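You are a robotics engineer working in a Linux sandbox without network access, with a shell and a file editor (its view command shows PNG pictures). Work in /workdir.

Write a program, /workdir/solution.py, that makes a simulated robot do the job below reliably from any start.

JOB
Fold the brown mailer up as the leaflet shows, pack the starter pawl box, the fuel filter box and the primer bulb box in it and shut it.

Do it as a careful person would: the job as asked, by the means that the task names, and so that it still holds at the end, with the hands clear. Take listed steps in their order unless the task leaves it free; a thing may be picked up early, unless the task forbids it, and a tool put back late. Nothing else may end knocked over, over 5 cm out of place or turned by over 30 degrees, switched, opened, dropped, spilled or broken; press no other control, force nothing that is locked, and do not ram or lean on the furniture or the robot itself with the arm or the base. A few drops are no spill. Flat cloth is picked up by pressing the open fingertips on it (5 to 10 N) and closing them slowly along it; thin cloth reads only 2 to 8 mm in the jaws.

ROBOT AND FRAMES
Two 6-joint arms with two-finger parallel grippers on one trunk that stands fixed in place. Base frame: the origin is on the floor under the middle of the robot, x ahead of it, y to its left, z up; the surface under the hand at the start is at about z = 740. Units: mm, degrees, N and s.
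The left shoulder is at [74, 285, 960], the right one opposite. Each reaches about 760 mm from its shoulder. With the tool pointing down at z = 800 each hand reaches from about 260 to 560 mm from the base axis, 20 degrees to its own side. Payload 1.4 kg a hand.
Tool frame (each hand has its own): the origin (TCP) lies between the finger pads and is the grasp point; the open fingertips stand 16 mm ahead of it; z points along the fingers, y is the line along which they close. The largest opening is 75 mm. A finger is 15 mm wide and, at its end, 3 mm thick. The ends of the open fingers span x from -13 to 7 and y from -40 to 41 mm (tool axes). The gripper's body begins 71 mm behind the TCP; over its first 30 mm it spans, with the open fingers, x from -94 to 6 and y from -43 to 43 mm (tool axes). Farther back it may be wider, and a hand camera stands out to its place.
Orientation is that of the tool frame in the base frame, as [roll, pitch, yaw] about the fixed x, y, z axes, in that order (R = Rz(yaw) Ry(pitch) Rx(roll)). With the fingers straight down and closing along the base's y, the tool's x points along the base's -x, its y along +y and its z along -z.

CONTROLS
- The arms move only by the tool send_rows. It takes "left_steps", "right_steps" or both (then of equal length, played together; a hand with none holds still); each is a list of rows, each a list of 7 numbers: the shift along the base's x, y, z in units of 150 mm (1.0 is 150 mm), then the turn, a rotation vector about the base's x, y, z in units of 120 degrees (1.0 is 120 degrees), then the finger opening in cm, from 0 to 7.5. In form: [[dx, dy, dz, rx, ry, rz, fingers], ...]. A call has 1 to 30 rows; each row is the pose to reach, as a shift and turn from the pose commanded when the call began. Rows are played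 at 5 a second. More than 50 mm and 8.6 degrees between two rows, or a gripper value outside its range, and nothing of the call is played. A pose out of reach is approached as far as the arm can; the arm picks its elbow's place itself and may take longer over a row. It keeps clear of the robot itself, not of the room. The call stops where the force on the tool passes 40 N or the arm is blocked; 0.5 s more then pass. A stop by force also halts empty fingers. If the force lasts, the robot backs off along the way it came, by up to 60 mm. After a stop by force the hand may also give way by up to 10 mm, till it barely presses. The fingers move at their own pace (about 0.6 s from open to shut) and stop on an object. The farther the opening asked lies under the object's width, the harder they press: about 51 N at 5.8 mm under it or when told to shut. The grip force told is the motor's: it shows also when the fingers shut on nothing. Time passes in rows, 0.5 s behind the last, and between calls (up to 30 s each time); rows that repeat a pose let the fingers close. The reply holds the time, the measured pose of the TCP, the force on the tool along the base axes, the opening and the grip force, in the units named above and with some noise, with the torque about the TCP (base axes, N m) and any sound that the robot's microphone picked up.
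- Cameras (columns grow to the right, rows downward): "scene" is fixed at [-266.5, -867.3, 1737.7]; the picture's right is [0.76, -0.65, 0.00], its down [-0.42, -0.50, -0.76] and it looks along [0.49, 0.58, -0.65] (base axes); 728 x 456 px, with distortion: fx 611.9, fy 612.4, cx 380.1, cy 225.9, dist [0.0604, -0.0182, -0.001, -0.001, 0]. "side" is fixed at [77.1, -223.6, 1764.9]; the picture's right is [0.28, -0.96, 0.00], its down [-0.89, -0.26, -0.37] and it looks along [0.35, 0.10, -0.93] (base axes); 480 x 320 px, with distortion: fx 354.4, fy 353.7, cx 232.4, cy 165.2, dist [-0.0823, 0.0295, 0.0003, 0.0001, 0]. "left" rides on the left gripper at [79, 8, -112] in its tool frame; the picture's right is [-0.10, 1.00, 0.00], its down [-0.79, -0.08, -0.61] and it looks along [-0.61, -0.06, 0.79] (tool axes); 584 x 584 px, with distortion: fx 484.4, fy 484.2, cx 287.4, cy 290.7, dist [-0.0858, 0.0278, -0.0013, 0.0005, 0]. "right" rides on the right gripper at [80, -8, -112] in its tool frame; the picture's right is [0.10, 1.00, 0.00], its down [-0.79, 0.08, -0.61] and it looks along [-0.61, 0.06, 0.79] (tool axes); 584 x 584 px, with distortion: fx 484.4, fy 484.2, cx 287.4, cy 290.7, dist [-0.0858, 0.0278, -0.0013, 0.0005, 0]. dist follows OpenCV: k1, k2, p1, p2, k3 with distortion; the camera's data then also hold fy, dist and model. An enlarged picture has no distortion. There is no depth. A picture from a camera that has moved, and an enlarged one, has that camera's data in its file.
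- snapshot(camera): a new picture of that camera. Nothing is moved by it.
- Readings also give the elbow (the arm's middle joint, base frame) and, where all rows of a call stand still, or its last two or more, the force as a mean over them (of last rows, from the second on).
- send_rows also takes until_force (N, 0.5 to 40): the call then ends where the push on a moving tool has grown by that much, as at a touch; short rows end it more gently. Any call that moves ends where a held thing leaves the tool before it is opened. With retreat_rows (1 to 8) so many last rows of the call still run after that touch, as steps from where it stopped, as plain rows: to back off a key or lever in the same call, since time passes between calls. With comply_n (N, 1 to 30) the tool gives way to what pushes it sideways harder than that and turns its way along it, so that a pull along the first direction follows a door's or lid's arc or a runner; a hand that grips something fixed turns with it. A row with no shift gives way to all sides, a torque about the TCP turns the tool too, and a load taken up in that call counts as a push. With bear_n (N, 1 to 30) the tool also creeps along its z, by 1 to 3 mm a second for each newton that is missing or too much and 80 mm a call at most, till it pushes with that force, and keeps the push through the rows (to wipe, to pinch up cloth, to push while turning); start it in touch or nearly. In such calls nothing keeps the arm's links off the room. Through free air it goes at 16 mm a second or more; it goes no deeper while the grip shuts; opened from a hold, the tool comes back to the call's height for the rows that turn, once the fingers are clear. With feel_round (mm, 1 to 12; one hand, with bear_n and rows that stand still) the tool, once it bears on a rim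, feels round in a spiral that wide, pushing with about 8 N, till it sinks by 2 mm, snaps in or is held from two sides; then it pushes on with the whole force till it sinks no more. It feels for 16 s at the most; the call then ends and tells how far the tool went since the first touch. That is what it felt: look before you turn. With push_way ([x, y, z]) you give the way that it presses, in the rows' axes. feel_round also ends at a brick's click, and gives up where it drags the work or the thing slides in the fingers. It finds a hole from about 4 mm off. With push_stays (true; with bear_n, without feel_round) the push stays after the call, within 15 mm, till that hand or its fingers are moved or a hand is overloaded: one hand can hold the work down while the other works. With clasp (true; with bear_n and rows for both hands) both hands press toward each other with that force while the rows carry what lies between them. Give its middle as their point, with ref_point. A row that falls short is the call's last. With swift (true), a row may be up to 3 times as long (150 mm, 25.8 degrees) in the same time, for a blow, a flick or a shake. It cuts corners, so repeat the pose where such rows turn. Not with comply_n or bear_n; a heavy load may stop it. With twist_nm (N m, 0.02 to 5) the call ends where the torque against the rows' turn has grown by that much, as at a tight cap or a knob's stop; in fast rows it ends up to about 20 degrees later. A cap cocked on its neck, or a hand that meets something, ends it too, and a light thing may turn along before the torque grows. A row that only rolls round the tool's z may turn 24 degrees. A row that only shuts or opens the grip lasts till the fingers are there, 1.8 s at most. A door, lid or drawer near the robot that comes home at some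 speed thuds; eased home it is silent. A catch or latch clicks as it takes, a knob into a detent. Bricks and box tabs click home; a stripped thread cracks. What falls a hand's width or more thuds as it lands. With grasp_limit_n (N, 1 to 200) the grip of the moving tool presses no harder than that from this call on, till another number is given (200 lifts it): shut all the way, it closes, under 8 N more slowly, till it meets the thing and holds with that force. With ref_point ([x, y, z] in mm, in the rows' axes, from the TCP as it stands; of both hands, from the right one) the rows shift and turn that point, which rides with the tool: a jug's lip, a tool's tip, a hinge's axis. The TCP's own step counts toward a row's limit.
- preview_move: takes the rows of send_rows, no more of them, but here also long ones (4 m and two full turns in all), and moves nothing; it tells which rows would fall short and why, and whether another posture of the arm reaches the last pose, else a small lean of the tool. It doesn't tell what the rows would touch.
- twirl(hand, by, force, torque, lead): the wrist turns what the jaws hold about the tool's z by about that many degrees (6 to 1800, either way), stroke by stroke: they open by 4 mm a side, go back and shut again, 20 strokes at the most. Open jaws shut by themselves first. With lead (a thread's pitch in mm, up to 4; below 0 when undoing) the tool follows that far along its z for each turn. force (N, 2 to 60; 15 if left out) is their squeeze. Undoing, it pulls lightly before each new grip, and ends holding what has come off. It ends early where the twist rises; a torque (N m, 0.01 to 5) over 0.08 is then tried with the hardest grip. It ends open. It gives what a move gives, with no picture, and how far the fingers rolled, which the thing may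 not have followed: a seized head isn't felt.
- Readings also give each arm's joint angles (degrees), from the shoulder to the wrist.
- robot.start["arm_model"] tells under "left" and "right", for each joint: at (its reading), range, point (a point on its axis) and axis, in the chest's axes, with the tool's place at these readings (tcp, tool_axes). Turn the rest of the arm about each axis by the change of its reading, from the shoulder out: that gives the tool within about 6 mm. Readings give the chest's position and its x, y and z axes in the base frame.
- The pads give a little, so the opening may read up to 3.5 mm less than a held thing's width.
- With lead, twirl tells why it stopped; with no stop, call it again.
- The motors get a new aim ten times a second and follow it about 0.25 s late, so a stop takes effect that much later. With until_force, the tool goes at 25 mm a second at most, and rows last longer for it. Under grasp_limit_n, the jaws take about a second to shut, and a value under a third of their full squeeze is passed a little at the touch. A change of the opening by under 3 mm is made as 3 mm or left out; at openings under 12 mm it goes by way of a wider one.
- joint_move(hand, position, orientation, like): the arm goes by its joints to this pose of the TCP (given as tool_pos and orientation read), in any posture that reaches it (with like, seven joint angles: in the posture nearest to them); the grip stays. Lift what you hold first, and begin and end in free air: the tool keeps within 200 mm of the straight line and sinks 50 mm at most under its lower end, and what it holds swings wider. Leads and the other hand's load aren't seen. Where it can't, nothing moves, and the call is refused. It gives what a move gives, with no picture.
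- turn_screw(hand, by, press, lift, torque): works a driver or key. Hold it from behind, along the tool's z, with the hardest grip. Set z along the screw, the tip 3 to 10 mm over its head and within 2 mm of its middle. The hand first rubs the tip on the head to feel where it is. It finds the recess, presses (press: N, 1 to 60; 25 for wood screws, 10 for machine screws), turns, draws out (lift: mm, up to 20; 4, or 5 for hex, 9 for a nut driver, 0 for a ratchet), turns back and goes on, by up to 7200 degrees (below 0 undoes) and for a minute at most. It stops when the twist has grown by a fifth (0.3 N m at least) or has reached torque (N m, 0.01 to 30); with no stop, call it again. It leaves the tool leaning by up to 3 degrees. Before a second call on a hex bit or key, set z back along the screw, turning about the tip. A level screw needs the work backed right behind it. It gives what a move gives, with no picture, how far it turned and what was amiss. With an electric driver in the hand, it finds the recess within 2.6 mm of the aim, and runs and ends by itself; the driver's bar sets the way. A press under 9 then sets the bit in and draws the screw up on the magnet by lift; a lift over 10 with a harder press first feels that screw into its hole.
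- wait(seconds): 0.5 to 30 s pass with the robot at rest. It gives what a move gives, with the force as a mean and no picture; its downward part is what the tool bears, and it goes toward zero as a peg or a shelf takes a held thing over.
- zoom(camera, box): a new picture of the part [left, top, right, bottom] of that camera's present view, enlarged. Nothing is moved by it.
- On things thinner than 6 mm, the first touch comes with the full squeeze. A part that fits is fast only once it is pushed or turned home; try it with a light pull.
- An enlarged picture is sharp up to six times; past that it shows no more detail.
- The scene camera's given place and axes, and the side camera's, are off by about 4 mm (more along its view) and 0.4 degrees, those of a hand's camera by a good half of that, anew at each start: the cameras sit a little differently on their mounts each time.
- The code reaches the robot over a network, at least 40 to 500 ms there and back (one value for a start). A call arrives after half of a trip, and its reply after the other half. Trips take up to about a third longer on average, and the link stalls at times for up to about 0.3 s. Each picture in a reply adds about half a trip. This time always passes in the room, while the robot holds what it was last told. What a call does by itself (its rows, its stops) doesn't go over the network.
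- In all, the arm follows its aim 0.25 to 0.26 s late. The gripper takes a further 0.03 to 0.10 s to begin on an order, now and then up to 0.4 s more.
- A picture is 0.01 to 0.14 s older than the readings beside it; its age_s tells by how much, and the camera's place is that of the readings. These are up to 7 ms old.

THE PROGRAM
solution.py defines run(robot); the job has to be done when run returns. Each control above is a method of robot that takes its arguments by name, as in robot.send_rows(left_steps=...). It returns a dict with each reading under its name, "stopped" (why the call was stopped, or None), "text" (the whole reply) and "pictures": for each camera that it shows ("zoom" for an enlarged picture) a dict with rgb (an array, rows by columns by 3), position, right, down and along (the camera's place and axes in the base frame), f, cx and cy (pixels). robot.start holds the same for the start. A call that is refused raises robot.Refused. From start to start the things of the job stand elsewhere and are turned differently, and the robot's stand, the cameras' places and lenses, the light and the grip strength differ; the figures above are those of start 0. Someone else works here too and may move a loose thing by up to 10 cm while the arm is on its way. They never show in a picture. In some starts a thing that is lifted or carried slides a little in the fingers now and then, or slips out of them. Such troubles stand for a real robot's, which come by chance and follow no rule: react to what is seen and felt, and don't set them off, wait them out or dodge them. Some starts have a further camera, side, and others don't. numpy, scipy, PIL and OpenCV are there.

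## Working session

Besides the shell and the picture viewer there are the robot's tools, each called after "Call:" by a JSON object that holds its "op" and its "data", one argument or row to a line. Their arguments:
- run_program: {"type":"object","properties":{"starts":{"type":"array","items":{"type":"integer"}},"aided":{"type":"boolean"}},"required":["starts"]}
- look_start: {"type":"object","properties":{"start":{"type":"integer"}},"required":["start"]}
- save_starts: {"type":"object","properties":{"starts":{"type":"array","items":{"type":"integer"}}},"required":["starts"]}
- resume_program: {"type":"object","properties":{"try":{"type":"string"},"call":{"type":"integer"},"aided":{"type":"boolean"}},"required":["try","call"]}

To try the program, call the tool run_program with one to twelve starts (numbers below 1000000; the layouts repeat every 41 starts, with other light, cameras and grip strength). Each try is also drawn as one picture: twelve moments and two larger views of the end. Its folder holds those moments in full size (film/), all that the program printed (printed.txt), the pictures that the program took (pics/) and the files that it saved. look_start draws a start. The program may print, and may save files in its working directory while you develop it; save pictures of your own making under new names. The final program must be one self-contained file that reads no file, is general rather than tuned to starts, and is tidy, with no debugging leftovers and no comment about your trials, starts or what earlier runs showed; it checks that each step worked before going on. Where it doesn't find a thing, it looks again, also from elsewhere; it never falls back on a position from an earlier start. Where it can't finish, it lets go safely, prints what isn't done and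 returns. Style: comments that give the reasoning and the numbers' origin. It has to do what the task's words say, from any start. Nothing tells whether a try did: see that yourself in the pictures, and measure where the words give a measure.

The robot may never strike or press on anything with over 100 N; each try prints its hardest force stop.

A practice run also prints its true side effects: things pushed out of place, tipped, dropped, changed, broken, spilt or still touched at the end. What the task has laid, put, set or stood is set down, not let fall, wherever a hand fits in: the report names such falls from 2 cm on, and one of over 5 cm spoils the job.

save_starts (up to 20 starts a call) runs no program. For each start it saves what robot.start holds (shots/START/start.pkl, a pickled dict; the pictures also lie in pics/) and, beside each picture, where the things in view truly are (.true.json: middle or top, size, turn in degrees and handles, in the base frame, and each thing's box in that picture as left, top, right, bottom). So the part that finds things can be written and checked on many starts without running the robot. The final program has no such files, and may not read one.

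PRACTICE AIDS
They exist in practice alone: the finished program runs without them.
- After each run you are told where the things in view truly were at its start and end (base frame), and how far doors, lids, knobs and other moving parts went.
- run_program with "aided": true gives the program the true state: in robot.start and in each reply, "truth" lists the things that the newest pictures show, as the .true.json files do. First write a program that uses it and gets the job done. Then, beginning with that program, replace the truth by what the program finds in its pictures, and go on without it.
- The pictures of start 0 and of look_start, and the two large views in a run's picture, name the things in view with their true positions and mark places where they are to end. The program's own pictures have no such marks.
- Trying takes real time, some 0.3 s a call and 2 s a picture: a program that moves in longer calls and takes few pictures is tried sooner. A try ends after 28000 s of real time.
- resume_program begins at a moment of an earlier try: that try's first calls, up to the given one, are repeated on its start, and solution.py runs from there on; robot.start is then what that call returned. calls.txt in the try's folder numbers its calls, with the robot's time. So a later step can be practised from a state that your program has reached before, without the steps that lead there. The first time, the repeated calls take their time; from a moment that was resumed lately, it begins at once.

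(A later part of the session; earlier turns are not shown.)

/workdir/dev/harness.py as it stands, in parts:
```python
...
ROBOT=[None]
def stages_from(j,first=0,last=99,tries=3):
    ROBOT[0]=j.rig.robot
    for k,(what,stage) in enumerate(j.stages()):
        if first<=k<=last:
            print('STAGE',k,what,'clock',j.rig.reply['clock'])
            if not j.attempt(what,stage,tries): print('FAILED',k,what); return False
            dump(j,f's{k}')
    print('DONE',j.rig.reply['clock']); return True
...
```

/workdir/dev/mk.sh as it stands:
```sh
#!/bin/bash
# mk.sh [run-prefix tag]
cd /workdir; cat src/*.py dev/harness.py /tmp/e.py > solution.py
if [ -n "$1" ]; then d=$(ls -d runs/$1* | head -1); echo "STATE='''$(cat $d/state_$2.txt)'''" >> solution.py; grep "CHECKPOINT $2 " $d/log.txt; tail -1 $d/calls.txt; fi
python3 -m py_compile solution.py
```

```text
truly, parts that move: brown mailer right wall top turns from 90 (shut) to 0 (open) degrees: 0 at the start, 0 to 98.9 on the way, 92.7 at the end; brown mailer right outer wall turns from 90 (shut) to 0 (open) degrees: -0 at the start, -0 to 90.4 on the way, 89.6 at the end; brown mailer front wall turns from 90 (shut) to 0 (open) degrees: 0 at the start, 0 to 148.8 on the way, 89.3 at the end; brown mailer right inner wall turns from 90 (shut) to 0 (open) degrees: 0 at the start, 0 to 109.7 on the way, 86.6 at the end; brown mailer right back ear turns from 90 (shut) to 0 (open) degrees: 0 at the start, -27.8 to 150.9 on the way, 89.5 at the end; brown mailer right front ear turns from 90 (shut) to 0 (open) degrees: -0 at the start, -28.6 to 169.7 on the way, 89.5 at the end; brown mailer left front ear turns from 90 (shut) to 0 (open) degrees: -0 at the start, -28.6 to 167.3 on the way, 89.5 at the end; brown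 mailer right lid wing turns from 90 (shut) to 0 (open) degrees: 0 at the start, -0.5 to 166.5 on the way, 89 at the end
While folding the left side wall: a move was stopped: stopped in row 6 (left hand): the force on the tool passed its limit at 40 N (the readings are from after the stop); the commanded pose is now the measured one.
The mailer is folded, packed and shut.

start 23: the program ran to its end; ended at 1151 s after 581 calls; force stops 0; side effects: none; picture: runs/092_start23/film.png
truly, at the start (base frame, mm): brown mailer middle [265.0, -30.0, 741.0], turned -107.0 degrees; starter pawl box middle [499.0, 111.0, 751.0], turned -22.0 degrees; brown mailer inside top [269.0, -31.0, 743.0], turned -107.0 degrees; fuel filter box middle [424.0, 215.0, 752.0], turned 99.0 degrees; primer bulb box middle [368.0, -361.0, 750.0], turned 7.0 degrees; brown mailer right back ear middle [313.0, -170.0, 741.0], turned to 0.0 degrees (shut 90.0, open 0.0); brown mailer left wall top middle [313.0, 128.0, 741.0], turned to 0.0 degrees (shut 90.0, open 0.0); brown mailer left inner wall middle [323.0, 161.0, 741.0], turned to 0.0 degrees (shut 90.0, open 0.0); brown mailer left outer wall middle [303.0, 95.0, 741.0], turned to -0.0 degrees (shut 90.0, open 0.0); brown mailer right outer wall middle [227.0, -154.0, 741.0], turned to -0.0 degrees (shut 90.0, open 0.0); brown mailer right wall top middle [217.0, -188.0, 741.0], turned to 0.0 degrees (shut 90.0, open 0.0); brown mailer left front ear middle [217.0, 110.0, 741.0], turned to -0.0 degrees (shut 90.0, open 0.0); brown mailer right inner wall middle [207.0, -220.0, 741.0], turned to 0.0 degrees (shut 90.0, open 0.0); brown mailer right lid wing middle [400.0, -186.0, 741.0], turned to 0.0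 degrees (shut 90.0, open 0.0); brown mailer left back ear middle [383.0, 60.0, 741.0], turned to 0.0 degrees (shut 90.0, open 0.0); brown mailer back wall middle [349.0, -56.0, 741.0], turned to -0.0 degrees (shut 90.0, open 0.0)
truly, at the end (base frame, mm): brown mailer middle [390.0, -13.0, 741.0], turned -91.0 degrees; starter pawl box middle [400.0, 44.0, 754.0], turned -3.0 degrees; brown mailer inside top [394.0, -13.0, 743.0], turned -91.0 degrees; fuel filter box middle [400.0, -6.0, 755.0], turned 179.0 degrees; brown mailer right wall top middle [387.0, -109.0, 804.0], turned to 93.6 degrees (shut 90.0, open 0.0); brown mailer left wall top middle [392.0, 82.0, 804.0], turned to 92.5 degrees (shut 90.0, open 0.0); brown mailer right lid wing middle [389.0, -101.0, 779.0], turned to 89.4 degrees (shut 90.0, open 0.0); brown mailer right outer wall middle [387.0, -112.0, 773.0], turned to 89.6 degrees (shut 90.0, open 0.0); brown mailer right inner wall middle [387.0, -105.0, 773.0], turned to 85.7 degrees (shut 90.0, open 0.0); brown mailer right back ear middle [418.0, -109.0, 771.0], turned to 89.5 degrees (shut 90.0, open 0.0); brown mailer left lid wing middle [393.0, 74.0, 779.0], turned to 89.0 degrees (shut 90.0, open 0.0); brown mailer left outer wall middle [392.0, 85.0, 773.0], turned to 89.6 degrees (shut 90.0, open 0.0); brown mailer left front ear middle [360.0, 82.0, 772.0], turned to 89.5 degrees (shut 90.0, open 0.0); brown mailer left inner wall middle [392.0, 78.0, 773.0], turned to 86.8 degrees (shut 90.0, open 0.0); brown mailer left back ear middle [423.0, 81.0, 771.0], turned to 89.5 degrees (shut 90.0, open 0.0); brown mailer lid middle [390.0, -13.0, 802.0], turned to 91.3 degrees (shut 90.0, open 0.0)
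truly, parts that move: brown mailer right back ear turns from 90 (shut) to 0 (open) degrees: 0 at the start, -24.8 to 147.1 on the way, 89.5 at the end; brown mailer left wall top turns from 90 (shut) to 0 (open) degrees: 0 at the start, -0.1 to 99.2 on the way, 92.5 at the end; brown mailer left inner wall turns from 90 (shut) to 0 (open) degrees: 0 at the start, 0 to 106.8 on the way, 86.8 at the end; brown mailer left outer wall turns from 90 (shut) to 0 (open) degrees: -0 at the start, -0 to 90.4 on the way, 89.6 at the end; brown mailer right outer wall turns from 90 (shut) to 0 (open) degrees: -0 at the start, -0 to 90.4 on the way, 89.6 at the end; brown mailer right wall top turns from 90 (shut) to 0 (open) degrees: 0 at the start, 0 to 96.6 on the way, 93.6 at the end; brown mailer left front ear turns from 90 (shut) to 0 (open) degrees: -0 at the start, -29.8 to 163.8 on the way, 89.5 at the end; brown mailer right inner wall turns from 90 (shut) to 0 (open) degrees: 0 at the start, 0 to 112.3 on the way, 85.7 at the end
The mailer is folded, packed and shut.

start 24: the program ran to its end; ended at 959 s after 579 calls; force stops 0; side effects: none; picture: runs/092_start24/film.png
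truly, at the start (base frame, mm): brown mailer middle [385.0, -77.0, 741.0], turned -105.0 degrees; starter pawl box middle [572.0, 168.0, 751.0], turned -40.0 degrees; brown mailer inside top [389.0, -78.0, 743.0], turned -105.0 degrees; fuel filter box middle [298.0, 141.0, 752.0], turned 68.0 degrees; primer bulb box middle [392.0, -412.0, 750.0], turned 107.0 degrees; brown mailer left front ear middle [331.0, 61.0, 741.0], turned to -0.0 degrees (shut 90.0, open 0.0); brown mailer front wall middle [300.0, -55.0, 741.0], turned to 0.0 degrees (shut 90.0, open 0.0); brown mailer right front ear middle [271.0, -171.0, 741.0], turned to -0.0 degrees (shut 90.0, open 0.0); brown mailer right outer wall middle [352.0, -203.0, 741.0], turned to -0.0 degrees (shut 90.0, open 0.0); brown mailer left outer wall middle [417.0, 48.0, 741.0], turned to -0.0 degrees (shut 90.0, open 0.0); brown mailer right wall top middle [343.0, -237.0, 741.0], turned to 0.0 degrees (shut 90.0, open 0.0); brown mailer right inner wall middle [334.0, -270.0, 741.0], turned to 0.0 degrees (shut 90.0, open 0.0); brown mailer left wall top middle [426.0, 82.0, 741.0], turned to 0.0 degrees (shut 90.0, open 0.0); brown mailer left inner wall middle [435.0, 115.0, 741.0], turned to 0.0 degrees (shut 90.0, open 0.0); brown mailer right back ear middle [438.0, -215.0, 741.0], turned to 0.0 degrees (shut 90.0, open 0.0); brown mailer back wall middle [470.0, -100.0, 741.0], turned to -0.0 degrees (shut 90.0, open 0.0)
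truly, at the end (base frame, mm): brown mailer middle [379.0, 5.0, 741.0], turned -91.0 degrees; starter pawl box middle [385.0, 65.0, 754.0], turned -1.0 degrees; brown mailer inside top [383.0, 5.0, 743.0], turned -91.0 degrees; fuel filter box middle [387.0, 15.0, 755.0], turned 180.0 degrees; primer bulb box middle [389.0, -49.0, 753.0], turned 179.0 degrees; brown mailer right wall top middle [378.0, -90.0, 805.0], turned to 84.4 degrees (shut 90.0, open 0.0); brown mailer left wall top middle [380.0, 100.0, 804.0], turned to 92.8 degrees (shut 90.0, open 0.0); brown mailer right lid wing middle [379.0, -83.0, 779.0], turned to 89.1 degrees (shut 90.0, open 0.0); brown mailer right outer wall middle [378.0, -94.0, 773.0], turned to 89.6 degrees (shut 90.0, open 0.0); brown mailer right inner wall middle [378.0, -87.0, 774.0], turned to 94.9 degrees (shut 90.0, open 0.0); brown mailer right front ear middle [346.0, -90.0, 772.0], turned to 89.5 degrees (shut 90.0, open 0.0); brown mailer left lid wing middle [381.0, 92.0, 779.0], turned to 89.0 degrees (shut 90.0, open 0.0); brown mailer left outer wall middle [380.0, 103.0, 773.0], turned to 89.6 degrees (shut 90.0, open 0.0); brown mailer left front ear middle [348.0, 100.0, 772.0], turned to 89.5 degrees (shut 90.0, open 0.0); brown mailer left inner wall middle [380.0, 96.0, 773.0], turned to 86.6 degrees (shut 90.0, open 0.0); brown mailer right back ear middle [409.0, -91.0, 771.0], turned to 89.5 degrees (shut 90.0, open 0.0)
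truly, parts that move: brown mailer left front ear turns from 90 (shut) to 0 (open) degrees: -0 at the start, -35.6 to 169.3 on the way, 89.5 at the end; brown mailer front wall turns from 90 (shut) to 0 (open) degrees: 0 at the start, 0 to 150.3 on the way, 89.3 at the end; brown mailer right front ear turns from 90 (shut) to 0 (open) degrees: -0 at the start, -35.6 to 170.5 on the way, 89.5 at the end; brown mailer right outer wall turns from 90 (shut) to 0 (open) degrees: -0 at the start, -0 to 90.4 on the way, 89.6 at the end; brown mailer left outer wall turns from 90 (shut) to 0 (open) degrees: -0 at the start, -0 to 90.4 on the way, 89.6 at the end; brown mailer right wall top turns from 90 (shut) to 0 (open) degrees: 0 at the start, 0 to 84.7 on the way, 84.4 at the end; brown mailer right inner wall turns from 90 (shut) to 0 (open) degrees: 0 at the start, 0 to 111.6 on the way, 94.9 at the end; brown mailer left wall top turns from 90 (shut) to 0 (open) degrees: 0 at the start, 0 to 99.2 on the way, 92.8 at the end
The mailer is folded, packed and shut.

start 25: the program ran to its end; ended at 1036 s after 508 calls; force stops 0; side effects: none; picture: runs/092_start25/film.png
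truly, at the start (base frame, mm): brown mailer middle [428.0, -40.0, 741.0], turned -40.0 degrees; starter pawl box middle [339.0, 269.0, 751.0], turned 45.0 degrees; brown mailer inside top [431.0, -37.0, 743.0], turned -40.0 degrees; fuel filter box middle [560.0, 303.0, 752.0], turned 131.0 degrees; primer bulb box middle [469.0, -402.0, 750.0], turned -89.0 degrees; brown mailer front wall middle [372.0, -107.0, 741.0], turned to 0.0 degrees (shut 90.0, open 0.0); brown mailer left front ear middle [281.0, -30.0, 741.0], turned to -0.0 degrees (shut 90.0, open 0.0); brown mailer left outer wall middle [328.0, 43.0, 741.0], turned to -0.0 degrees (shut 90.0, open 0.0); brown mailer left wall top middle [301.0, 65.0, 741.0], turned to 0.0 degrees (shut 90.0, open 0.0); brown mailer right front ear middle [466.0, -183.0, 741.0], turned to -0.0 degrees (shut 90.0, open 0.0); brown mailer left inner wall middle [275.0, 87.0, 741.0], turned to 0.0 degrees (shut 90.0, open 0.0); brown mailer back wall middle [484.0, 28.0, 741.0], turned to -0.0 degrees (shut 90.0, open 0.0); brown mailer left back ear middle [391.0, 103.0, 741.0], turned to 0.0 degrees (shut 90.0, open 0.0); brown mailer right outer wall middle [528.0, -122.0, 741.0], turned to -0.0 degrees (shut 90.0, open 0.0); brown mailer left lid wing middle [454.0, 165.0, 741.0], turned to 0.0 degrees (shut 90.0, open 0.0); brown mailer right wall top middle [555.0, -145.0, 741.0], turned to 0.0 degrees (shut 90.0, open 0.0)
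truly, at the end (base frame, mm): brown mailer middle [391.0, -5.0, 741.0], turned -91.0 degrees; starter pawl box middle [401.0, 52.0, 754.0], turned -2.0 degrees; brown mailer inside top [395.0, -5.0, 743.0], turned -91.0 degrees; fuel filter box middle [398.0, 3.0, 755.0], turned 178.0 degrees; primer bulb box middle [395.0, -60.0, 753.0], turned -1.0 degrees; brown mailer right wall top middle [389.0, -100.0, 804.0], turned to 90.7 degrees (shut 90.0, open 0.0); brown mailer left wall top middle [393.0, 90.0, 804.0], turned to 93.6 degrees (shut 90.0, open 0.0); brown mailer right lid wing middle [390.0, -92.0, 779.0], turned to 89.1 degrees (shut 90.0, open 0.0); brown mailer left lid wing middle [394.0, 83.0, 779.0], turned to 89.0 degrees (shut 90.0, open 0.0); brown mailer left outer wall middle [394.0, 94.0, 773.0], turned to 89.6 degrees (shut 90.0, open 0.0); brown mailer right outer wall middle [389.0, -103.0, 773.0], turned to 89.6 degrees (shut 90.0, open 0.0); brown mailer left front ear middle [362.0, 91.0, 772.0], turned to 89.5 degrees (shut 90.0, open 0.0); brown mailer right front ear middle [357.0, -99.0, 772.0], turned to 89.5 degrees (shut 90.0, open 0.0); brown mailer right inner wall middle [389.0, -96.0, 773.0], turned to 88.6 degrees (shut 90.0, open 0.0); brown mailer left inner wall middle [393.0, 87.0, 773.0], turned to 85.7 degrees (shut 90.0, open 0.0); brown mailer right back ear middle [420.0, -100.0, 771.0], turned to 89.5 degrees (shut 90.0, open 0.0)
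truly, parts that move: brown mailer front wall turns from 90 (shut) to 0 (open) degrees: 0 at the start, -0.1 to 147.6 on the way, 89.3 at the end; brown mailer left front ear turns from 90 (shut) to 0 (open) degrees: -0 at the start, -26.8 to 171 on the way, 89.5 at the end; brown mailer left outer wall turns from 90 (shut) to 0 (open) degrees: -0 at the start, -0 to 90.4 on the way, 89.6 at the end; brown mailer left wall top turns from 90 (shut) to 0 (open) degrees: 0 at the start, 0 to 99.4 on the way, 93.6 at the end; brown mailer right front ear turns from 90 (shut) to 0 (open) degrees: -0 at the start, -26.8 to 167.5 on the way, 89.5 at the end; brown mailer left inner wall turns from 90 (shut) to 0 (open) degrees: 0 at the start, 0 to 109.4 on the way, 85.7 at the end; brown mailer back wall turns from 90 (shut) to 0 (open) degrees: -0 at the start, -0 to 147 on the way, 91 at the end; brown mailer left back ear turns from 90 (shut) to 0 (open) degrees: 0 at the start, -25.7 to 153.6 on the way, 89.5 at the end
The mailer is folded, packed and shut.

start 26: the program ran to its end; ended at 1111 s after 582 calls; force stops 1, the hardest at 40 N; side effects: none; picture: runs/092_start26/film.png
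truly, at the start (base frame, mm): brown mailer middle [413.0, 51.0, 741.0], turned -138.0 degrees; starter pawl box middle [355.0, 261.0, 751.0], turned 170.0 degrees; brown mailer inside top [416.0, 48.0, 743.0], turned -138.0 degrees; fuel filter box middle [674.0, 373.0, 752.0], turned -7.0 degrees; primer bulb box middle [376.0, -422.0, 750.0], turned -6.0 degrees; brown mailer right inner wall middle [265.0, -82.0, 741.0], turned to 0.0 degrees (shut 90.0, open 0.0); brown mailer right wall top middle [290.0, -59.0, 741.0], turned to 0.0 degrees (shut 90.0, open 0.0); brown mailer right outer wall middle [316.0, -36.0, 741.0], turned to -0.0 degrees (shut 90.0, open 0.0); brown mailer front wall middle [354.0, 117.0, 741.0], turned to 0.0 degrees (shut 90.0, open 0.0); brown mailer right back ear middle [382.0, -93.0, 741.0], turned to 0.0 degrees (shut 90.0, open 0.0); brown mailer right front ear middle [266.0, 35.0, 741.0], turned to -0.0 degrees (shut 90.0, open 0.0); brown mailer left front ear middle [444.0, 196.0, 741.0], turned to -0.0 degrees (shut 90.0, open 0.0); brown mailer right lid wing middle [448.0, -152.0, 741.0], turned to 0.0 degrees (shut 90.0, open 0.0); brown mailer back wall middle [472.0, -14.0, 741.0], turned to -0.0 degrees (shut 90.0, open 0.0); brown mailer left outer wall middle [509.0, 138.0, 741.0], turned to -0.0 degrees (shut 90.0, open 0.0); brown mailer left wall top middle [535.0, 162.0, 741.0], turned to 0.0 degrees (shut 90.0, open 0.0)
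truly, at the end (base frame, mm): brown mailer middle [401.0, -9.0, 741.0], turned -89.0 degrees; fuel filter box middle [408.0, 3.0, 755.0], turned 0.0 degrees; primer bulb box middle [410.0, -59.0, 753.0], turned 1.0 degrees; brown mailer right wall top middle [401.0, -105.0, 804.0], turned to 93.0 degrees (shut 90.0, open 0.0); brown mailer left wall top middle [400.0, 86.0, 804.0], turned to 91.9 degrees (shut 90.0, open 0.0); brown mailer right lid wing middle [402.0, -97.0, 779.0], turned to 89.0 degrees (shut 90.0, open 0.0); brown mailer right outer wall middle [401.0, -108.0, 773.0], turned to 89.6 degrees (shut 90.0, open 0.0); brown mailer right front ear middle [370.0, -105.0, 772.0], turned to 89.5 degrees (shut 90.0, open 0.0); brown mailer right inner wall middle [401.0, -101.0, 773.0], turned to 86.4 degrees (shut 90.0, open 0.0); brown mailer left outer wall middle [400.0, 89.0, 773.0], turned to 89.6 degrees (shut 90.0, open 0.0); brown mailer left lid wing middle [401.0, 78.0, 779.0], turned to 89.0 degrees (shut 90.0, open 0.0); brown mailer left front ear middle [368.0, 85.0, 772.0], turned to 89.5 degrees (shut 90.0, open 0.0); brown mailer left inner wall middle [400.0, 82.0, 773.0], turned to 87.4 degrees (shut 90.0, open 0.0); brown mailer left back ear middle [431.0, 86.0, 771.0], turned to 89.5 degrees (shut 90.0, open 0.0); brown mailer lid middle [401.0, -9.0, 802.0], turned to 91.4 degrees (shut 90.0, open 0.0); brown mailer front wall middle [344.0, -10.0, 773.0], turned to 89.3 degrees (shut 90.0, open 0.0)
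truly, parts that move: brown mailer right inner wall turns from 90 (shut) to 0 (open) degrees: 0 at the start, 0 to 111.7 on the way, 86.4 at the end; brown mailer right wall top turns from 90 (shut) to 0 (open) degrees: 0 at the start, 0 to 97.4 on the way, 93 at the end; brown mailer right outer wall turns from 90 (shut) to 0 (open) degrees: -0 at the start, -0 to 90.4 on the way, 89.6 at the end; brown mailer front wall turns from 90 (shut) to 0 (open) degrees: 0 at the start, 0 to 148.9 on the way, 89.3 at the end; brown mailer right back ear turns from 90 (shut) to 0 (open) degrees: 0 at the start, -24.5 to 151.2 on the way, 89.5 at the end; brown mailer right front ear turns from 90 (shut) to 0 (open) degrees: -0 at the start, -29.8 to 170.1 on the way, 89.5 at the end; brown mailer left front ear turns from 90 (shut) to 0 (open) degrees: -0 at the start, -29.8 to 168.6 on the way, 89.5 at the end; brown mailer right lid wing turns from 90 (shut) to 0 (open) degrees: 0 at the start, 0 to 167.7 on the way, 89 at the end
While raising the front and back walls: a move was stopped: stopped in row 3 (left hand): the force on the tool passed its limit at 40 N (the readings are from after the stop); the commanded pose is now the measured one.
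The mailer is folded, packed and shut.

start 27: the program ran to its end; ended at 1069 s after 547 calls; force stops 0; side effects: none; picture: runs/092_start27/film.png
truly, at the start (base frame, mm): brown mailer middle [455.0, -288.0, 741.0], turned 66.0 degrees; starter pawl box middle [329.0, 135.0, 751.0], turned -26.0 degrees; brown mailer inside top [451.0, -287.0, 743.0], turned 66.0 degrees; fuel filter box middle [461.0, 219.0, 752.0], turned -126.0 degrees; primer bulb box middle [577.0, -500.0, 750.0], turned 122.0 degrees; brown mailer right lid wing middle [338.0, -117.0, 741.0], turned to 0.0 degrees (shut 90.0, open 0.0); brown mailer left lid wing middle [250.0, -319.0, 741.0], turned to 0.0 degrees (shut 90.0, open 0.0); brown mailer lid middle [295.0, -218.0, 741.0], turned to -0.0 degrees (shut 90.0, open 0.0); brown mailer left back ear middle [327.0, -364.0, 741.0], turned to 0.0 degrees (shut 90.0, open 0.0); brown mailer tuck flap middle [219.0, -185.0, 741.0], turned to -0.0 degrees (shut 90.0, open 0.0); brown mailer back wall middle [374.0, -253.0, 741.0], turned to -0.0 degrees (shut 90.0, open 0.0); brown mailer right back ear middle [423.0, -144.0, 741.0], turned to 0.0 degrees (shut 90.0, open 0.0); brown mailer left outer wall middle [403.0, -407.0, 741.0], turned to -0.0 degrees (shut 90.0, open 0.0); brown mailer left wall top middle [389.0, -439.0, 741.0], turned to 0.0 degrees (shut 90.0, open 0.0); brown mailer left inner wall middle [375.0, -471.0, 741.0], turned to 0.0 degrees (shut 90.0, open 0.0); brown mailer right inner wall middle [534.0, -106.0, 741.0], turned to 0.0 degrees (shut 90.0, open 0.0)
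truly, at the end (base frame, mm): brown mailer middle [388.0, -6.0, 741.0], turned -91.0 degrees; starter pawl box middle [398.0, 53.0, 754.0], turned 0.0 degrees; brown mailer inside top [392.0, -6.0, 743.0], turned -91.0 degrees; fuel filter box middle [397.0, 7.0, 755.0], turned 180.0 degrees; primer bulb box middle [396.0, -58.0, 753.0], turned 179.0 degrees; brown mailer right wall top middle [386.0, -101.0, 804.0], turned to 91.7 degrees (shut 90.0, open 0.0); brown mailer left wall top middle [389.0, 89.0, 805.0], turned to 88.6 degrees (shut 90.0, open 0.0); brown mailer right lid wing middle [388.0, -93.0, 779.0], turned to 89.0 degrees (shut 90.0, open 0.0); brown mailer right outer wall middle [386.0, -104.0, 773.0], turned to 89.6 degrees (shut 90.0, open 0.0); brown mailer right front ear middle [355.0, -100.0, 772.0], turned to 89.5 degrees (shut 90.0, open 0.0); brown mailer right inner wall middle [386.0, -97.0, 773.0], turned to 87.6 degrees (shut 90.0, open 0.0); brown mailer left lid wing middle [390.0, 82.0, 779.0], turned to 89.1 degrees (shut 90.0, open 0.0); brown mailer left outer wall middle [389.0, 93.0, 773.0], turned to 89.6 degrees (shut 90.0, open 0.0); brown mailer left front ear middle [357.0, 90.0, 772.0], turned to 89.5 degrees (shut 90.0, open 0.0); brown mailer left inner wall middle [389.0, 86.0, 774.0], turned to 90.8 degrees (shut 90.0, open 0.0); brown mailer right back ear middle [417.0, -101.0, 771.0], turned to 89.5 degrees (shut 90.0, open 0.0)
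truly, parts that move: brown mailer right lid wing turns from 90 (shut) to 0 (open) degrees: 0 at the start, 0 to 166 on the way, 89 at the end; brown mailer left lid wing turns from 90 (shut) to 0 (open) degrees: 0 at the start, 0 to 168.3 on the way, 89.1 at the end; brown mailer lid turns from 90 (shut) to 0 (open) degrees: -0 at the start, -15.9 to 91.4 on the way, 91.4 at the end; brown mailer left back ear turns from 90 (shut) to 0 (open) degrees: 0 at the start, -26.1 to 149.1 on the way, 89.5 at the end; brown mailer tuck flap turns from 90 (shut) to 0 (open) degrees: -0 at the start, -1.4 to 125.4 on the way, 88.2 at the end; brown mailer back wall turns from 90 (shut) to 0 (open) degrees: -0 at the start, -0 to 147.1 on the way, 91 at the end; brown mailer right back ear turns from 90 (shut) to 0 (open) degrees: 0 at the start, -26.1 to 151.1 on the way, 89.5 at the end; brown mailer left outer wall turns from 90 (shut) to 0 (open) degrees: -0 at the start, -0 to 90.4 on the way, 89.6 at the end
The mailer is folded, packed and shut.

start 28: the program ran to its end; ended at 57 s after 38 calls; force stops 0; side effects: none; picture: runs/092_start28/film.png
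truly, at the start (base frame, mm): brown mailer middle [441.0, -163.0, 741.0], turned -83.0 degrees; starter pawl box middle [514.0, 80.0, 751.0], turned 106.0 degrees; brown mailer inside top [445.0, -163.0, 743.0], turned -83.0 degrees; fuel filter box middle [642.0, 49.0, 752.0], turned 28.0 degrees; primer bulb box middle [411.0, -485.0, 750.0], turned 43.0 degrees; brown mailer right front ear middle [370.0, -293.0, 741.0], turned to -0.0 degrees (shut 90.0, open 0.0); brown mailer front wall middle [354.0, -174.0, 741.0], turned to 0.0 degrees (shut 90.0, open 0.0); brown mailer right outer wall middle [458.0, -292.0, 741.0], turned to -0.0 degrees (shut 90.0, open 0.0); brown mailer right wall top middle [462.0, -327.0, 741.0], turned to 0.0 degrees (shut 90.0, open 0.0); brown mailer right inner wall middle [466.0, -361.0, 741.0], turned to 0.0 degrees (shut 90.0, open 0.0); brown mailer left front ear middle [340.0, -55.0, 741.0], turned to -0.0 degrees (shut 90.0, open 0.0); brown mailer right back ear middle [542.0, -271.0, 741.0], turned to 0.0 degrees (shut 90.0, open 0.0); brown mailer back wall middle [528.0, -152.0, 741.0], turned to -0.0 degrees (shut 90.0, open 0.0); brown mailer left outer wall middle [424.0, -34.0, 741.0], turned to -0.0 degrees (shut 90.0, open 0.0); brown mailer left wall top middle [420.0, 0.0, 741.0], turned to 0.0 degrees (shut 90.0, open 0.0); brown mailer left back ear middle [512.0, -33.0, 741.0], turned to 0.0 degrees (shut 90.0, open 0.0)
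truly, at the end (base frame, mm): brown mailer middle [441.0, -163.0, 741.0], turned -83.0 degrees; starter pawl box middle [514.0, 80.0, 751.0], turned 106.0 degrees; brown mailer inside top [445.0, -163.0, 743.0], turned -83.0 degrees; fuel filter box middle [642.0, 49.0, 752.0], turned 28.0 degrees; primer bulb box middle [411.0, -485.0, 750.0], turned 43.0 degrees; brown mailer front wall middle [354.0, -174.0, 741.0], turned to 0.0 degrees (shut 90.0, open 0.0); brown mailer right front ear middle [370.0, -293.0, 741.0], turned to -0.0 degrees (shut 90.0, open 0.0); brown mailer left front ear middle [340.0, -55.0, 741.0], turned to -0.0 degrees (shut 90.0, open 0.0); brown mailer right outer wall middle [458.0, -292.0, 741.0], turned to -0.0 degrees (shut 90.0, open 0.0); brown mailer right wall top middle [462.0, -327.0, 741.0], turned to 0.0 degrees (shut 90.0, open 0.0); brown mailer left outer wall middle [424.0, -34.0, 741.0], turned to -0.0 degrees (shut 90.0, open 0.0); brown mailer right inner wall middle [466.0, -361.0, 741.0], turned to 0.0 degrees (shut 90.0, open 0.0); brown mailer left wall top middle [420.0, 0.0, 741.0], turned to 0.0 degrees (shut 90.0, open 0.0); brown mailer back wall middle [528.0, -152.0, 741.0], turned to -0.0 degrees (shut 90.0, open 0.0); brown mailer right back ear middle [542.0, -271.0, 741.0], turned to 0.0 degrees (shut 90.0, open 0.0); brown mailer left inner wall middle [415.0, 34.0, 741.0], turned to 0.0 degrees (shut 90.0, open 0.0)
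truly, parts that move: brown mailer right front ear turns from 90 (shut) to 0 (open) degrees: -0 at the start, -0 to -0 on the way, -0 at the end; brown mailer front wall turns from 90 (shut) to 0 (open) degrees: 0 at the start, 0 to 0 on the way, 0 at the end; brown mailer right outer wall turns from 90 (shut) to 0 (open) degrees: -0 at the start, -0 to -0 on the way, -0 at the end; brown mailer right wall top turns from 90 (shut) to 0 (open) degrees: 0 at the start, 0 to 0 on the way, 0 at the end; brown mailer right inner wall turns from 90 (shut) to 0 (open) degrees: 0 at the start, 0 to 0 on the way, 0 at the end; brown mailer left front ear turns from 90 (shut) to 0 (open) degrees: -0 at the start, -0 to -0 on the way, -0 at the end; brown mailer right back ear turns from 90 (shut) to 0 (open) degrees: 0 at the start, 0 to 0 on the way, 0 at the end; brown mailer back wall turns from 90 (shut) to 0 (open) degrees: -0 at the start, -0 to -0 on the way, -0 at the end
While finding the mailer and the boxes: a move fell short.
While finding the mailer and the boxes: a move fell short.
While finding the mailer and the boxes: a move fell short.
While finding the mailer and the boxes: a move fell short.
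While letting go: a move fell short.
While letting go: a move fell short.
Not done: finding the mailer and the boxes; raising the front and back walls; folding in the left ears; folding in the right ears; folding the right side wall; folding the left side wall; packing the starter pawl box; packing the fuel filter box; packing the primer bulb box; bending the lid's right wing; bending the lid's left wing; shutting the lid

start 29: the program ran to its end; ended at 914 s after 549 calls; force stops 0; side effects: none; picture: runs/092_start29/film.png
truly, at the start (base frame, mm): brown mailer middle [387.0, -85.0, 741.0], turned 6.0 degrees; starter pawl box middle [334.0, 337.0, 751.0], turned 101.0 degrees; brown mailer inside top [387.0, -81.0, 743.0], turned 6.0 degrees; fuel filter box middle [262.0, 252.0, 752.0], turned 99.0 degrees; primer bulb box middle [285.0, -299.0, 750.0], turned -114.0 degrees; brown mailer tuck flap middle [362.0, 171.0, 741.0], turned to -0.0 degrees (shut 90.0, open 0.0); brown mailer front wall middle [396.0, -172.0, 741.0], turned to 0.0 degrees (shut 90.0, open 0.0); brown mailer lid middle [370.0, 89.0, 741.0], turned to -0.0 degrees (shut 90.0, open 0.0); brown mailer left front ear middle [277.0, -183.0, 741.0], turned to -0.0 degrees (shut 90.0, open 0.0); brown mailer left outer wall middle [258.0, -98.0, 741.0], turned to -0.0 degrees (shut 90.0, open 0.0); brown mailer right lid wing middle [480.0, 100.0, 741.0], turned to 0.0 degrees (shut 90.0, open 0.0); brown mailer left lid wing middle [260.0, 78.0, 741.0], turned to 0.0 degrees (shut 90.0, open 0.0); brown mailer left wall top middle [223.0, -101.0, 741.0], turned to -0.0 degrees (shut 90.0, open 0.0); brown mailer right front ear middle [516.0, -159.0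, 741.0], turned to -0.0 degrees (shut 90.0, open 0.0); brown mailer back wall middle [379.0, 3.0, 741.0], turned to -0.0 degrees (shut 90.0, open 0.0); brown mailer left inner wall middle [189.0, -105.0, 741.0], turned to 0.0 degrees (shut 90.0, open 0.0)
truly, at the end (base frame, mm): brown mailer middle [391.0, -8.0, 741.0], turned -88.0 degrees; starter pawl box middle [395.0, 51.0, 754.0], turned -178.0 degrees; brown mailer inside top [395.0, -8.0, 743.0], turned -88.0 degrees; fuel filter box middle [392.0, 5.0, 755.0], turned -177.0 degrees; primer bulb box middle [402.0, -60.0, 753.0], turned -177.0 degrees; brown mailer right wall top middle [395.0, -103.0, 804.0], turned to 91.5 degrees (shut 90.0, open 0.0); brown mailer left wall top middle [387.0, 87.0, 804.0], turned to 93.6 degrees (shut 90.0, open 0.0); brown mailer right lid wing middle [395.0, -96.0, 779.0], turned to 89.0 degrees (shut 90.0, open 0.0); brown mailer right outer wall middle [395.0, -107.0, 773.0], turned to 89.6 degrees (shut 90.0, open 0.0); brown mailer right front ear middle [363.0, -105.0, 772.0], turned to 89.5 degrees (shut 90.0, open 0.0); brown mailer left outer wall middle [387.0, 90.0, 773.0], turned to 89.6 degrees (shut 90.0, open 0.0); brown mailer left lid wing middle [388.0, 79.0, 779.0], turned to 89.0 degrees (shut 90.0, open 0.0); brown mailer right inner wall middle [394.0, -100.0, 773.0], turned to 87.9 degrees (shut 90.0, open 0.0); brown mailer left front ear middle [355.0, 85.0, 772.0], turned to 89.5 degrees (shut 90.0, open 0.0); brown mailer left inner wall middle [387.0, 83.0, 773.0], turned to 85.7 degrees (shut 90.0, open 0.0); brown mailer right back ear middle [425.0, -102.0, 771.0], turned to 89.5 degrees (shut 90.0, open 0.0)
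truly, parts that move: brown mailer tuck flap turns from 90 (shut) to 0 (open) degrees: -0 at the start, -1.4 to 122.7 on the way, 88.1 at the end; brown mailer front wall turns from 90 (shut) to 0 (open) degrees: 0 at the start, 0 to 148.4 on the way, 89.4 at the end; brown mailer lid turns from 90 (shut) to 0 (open) degrees: -0 at the start, -14.5 to 91.5 on the way, 91.5 at the end; brown mailer left front ear turns from 90 (shut) to 0 (open) degrees: -0 at the start, -27.8 to 164.9 on the way, 89.5 at the end; brown mailer left outer wall turns from 90 (shut) to 0 (open) degrees: -0 at the start, -0 to 90.4 on the way, 89.6 at the end; brown mailer right lid wing turns from 90 (shut) to 0 (open) degrees: 0 at the start, -4.1 to 166 on the way, 89 at the end; brown mailer left lid wing turns from 90 (shut) to 0 (open) degrees: 0 at the start, 0 to 167.6 on the way, 89 at the end; brown mailer left wall top turns from 90 (shut) to 0 (open) degrees: -0 at the start, -0 to 99.3 on the way, 93.6 at the end
The mailer is folded, packed and shut.
```

View /workdir/runs/092_start20/film.png

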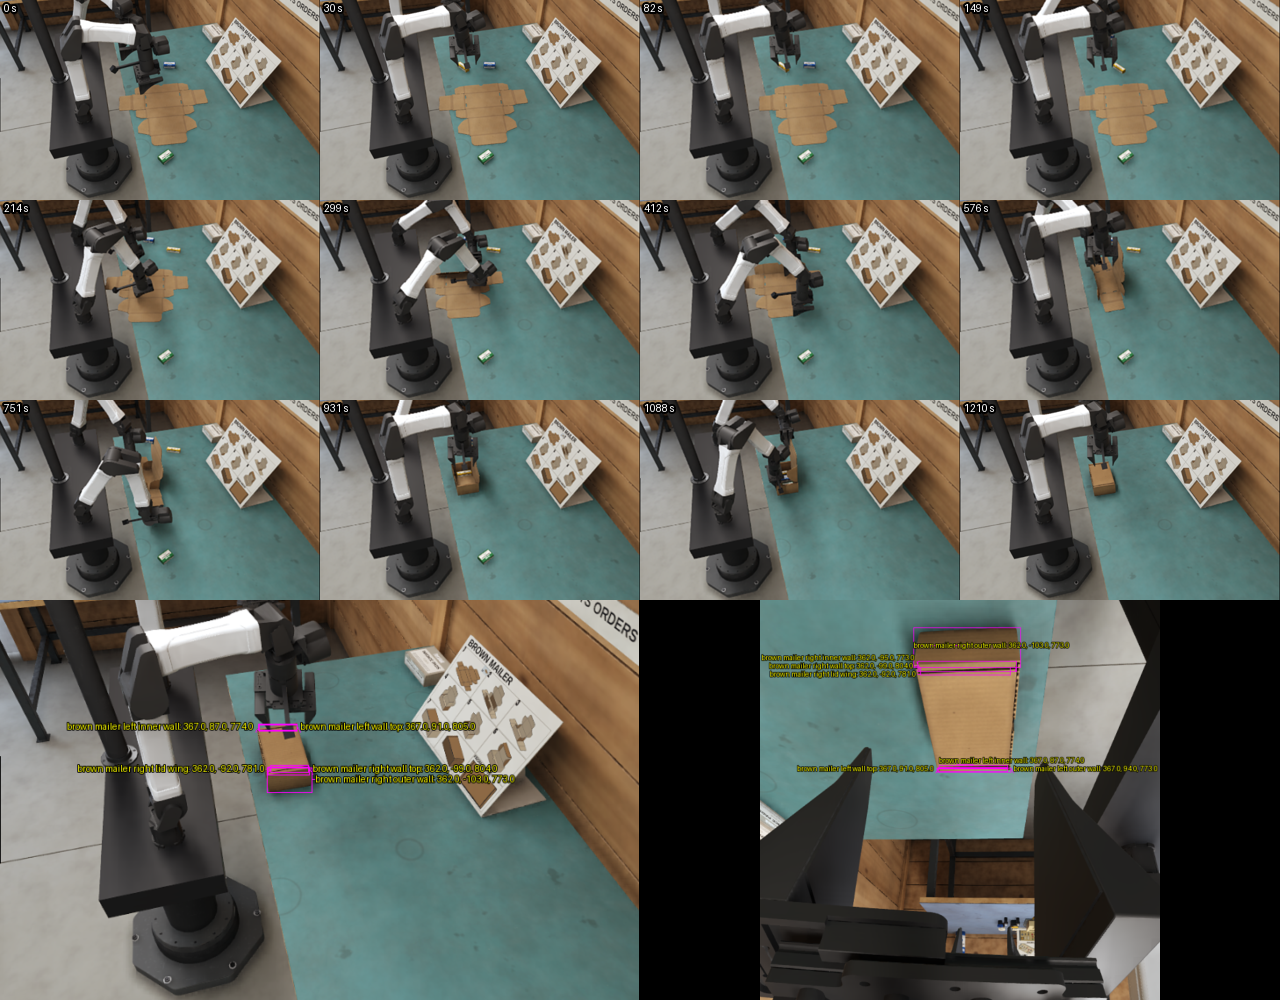

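```bash
cd /workdir; ls runs/092_start28 runs/092_start20/film; tail -22 runs/092_start28/calls.txt | cut -c1-250
```

```text
runs/092_start20/film:
00_0s.png
01_30s.png
02_82s.png
03_149s.png
04_214s.png
05_299s.png
06_412s.png
07_576s.png
08_751s.png
09_931s.png
10_1088s.png
11_1210s.png

runs/092_start28:
calls.txt
film
film.png
pics
printed.txt
solution.py
17 15.9 s snapshot
18 19.1 s send_rows
19 19.1 s snapshot
20 19.3 s snapshot
21 19.5 s snapshot
22 30.0 s send_rows
23 30.1 s snapshot
24 33.9 s send_rows
25 34.0 s snapshot
26 36.7 s send_rows
27 36.8 s snapshot
28 40.4 s send_rows
29 40.5 s snapshot
30 49.3 s send_rows
31 51.7 s send_rows
32 51.8 s snapshot
33 53.1 s send_rows
34 54.0 s send_rows
35 54.8 s send_rows
36 55.6 s send_rows
37 56.4 s send_rows
38 57.2 s send_rows
```

```bash
cd /workdir; for s in 20 21; do ls runs/092_start$s/pics | grep png | tail -2; done; python3 - <<'E'
import glob,cv2,numpy as np
rows=[]
for s in (20,21):
    fs=sorted(glob.glob(f'/workdir/runs/092_start{s}/pics/*.png'))[-2:]
    rows.append(np.hstack([cv2.resize(cv2.imread(f)[0:240,110:430],None,fx=2,fy=2,interpolation=cv2.INTER_CUBIC) for f in fs]))
cv2.imwrite('/tmp/v.png',np.vstack(rows))
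E
```

```text
633_left.png
634_right.png
595_left.png
596_right.png
```

View /tmp/v.png

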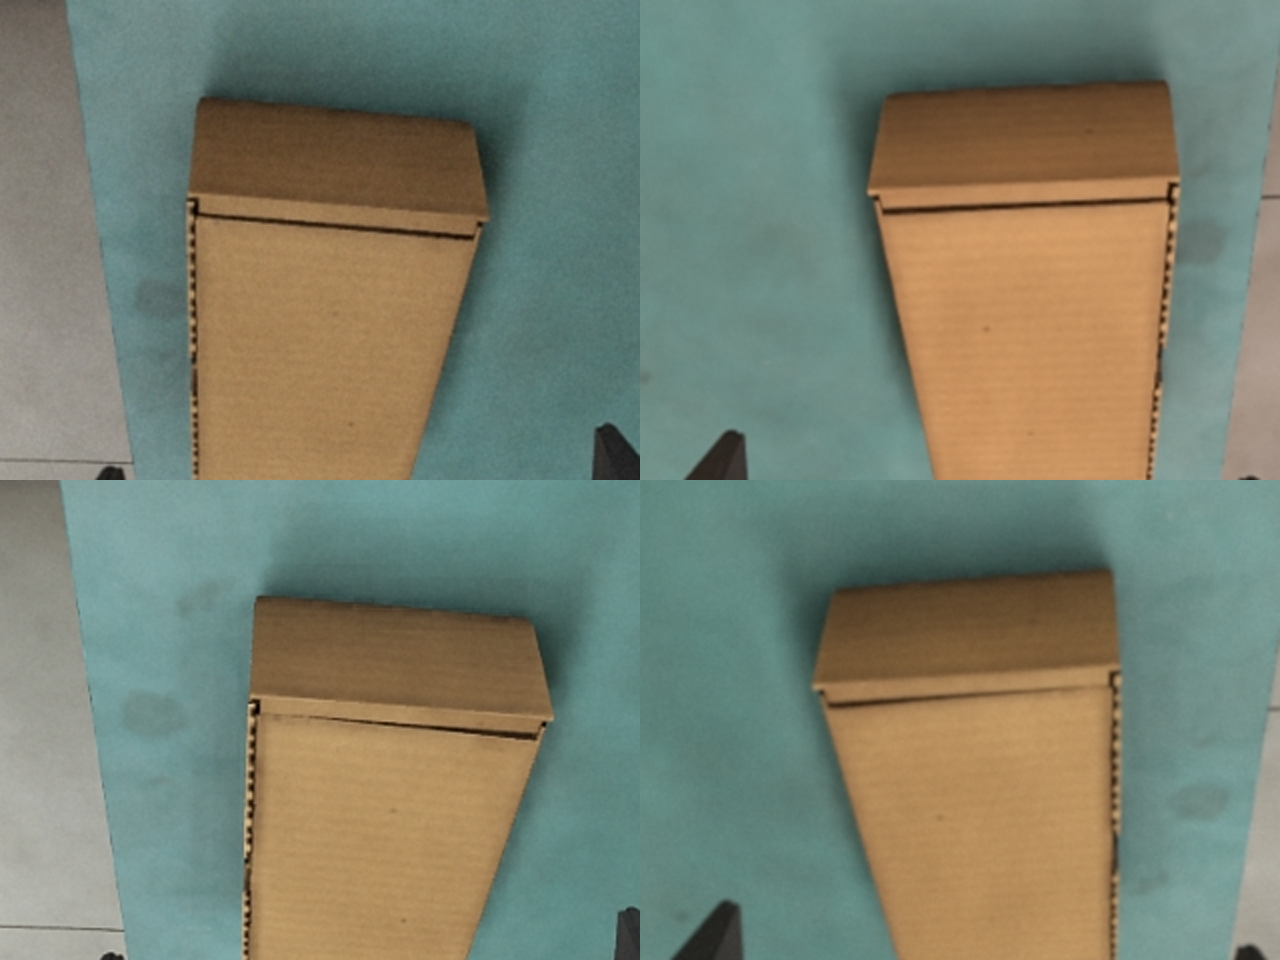

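```bash
cd /workdir; cat > /tmp/e.py <<'E'
def experiment(robot,j,g,m):
    ROBOT[0]=robot
    stages_from(j,0,5,3)
E
dev/mk.sh
```

```text
(no output)
```

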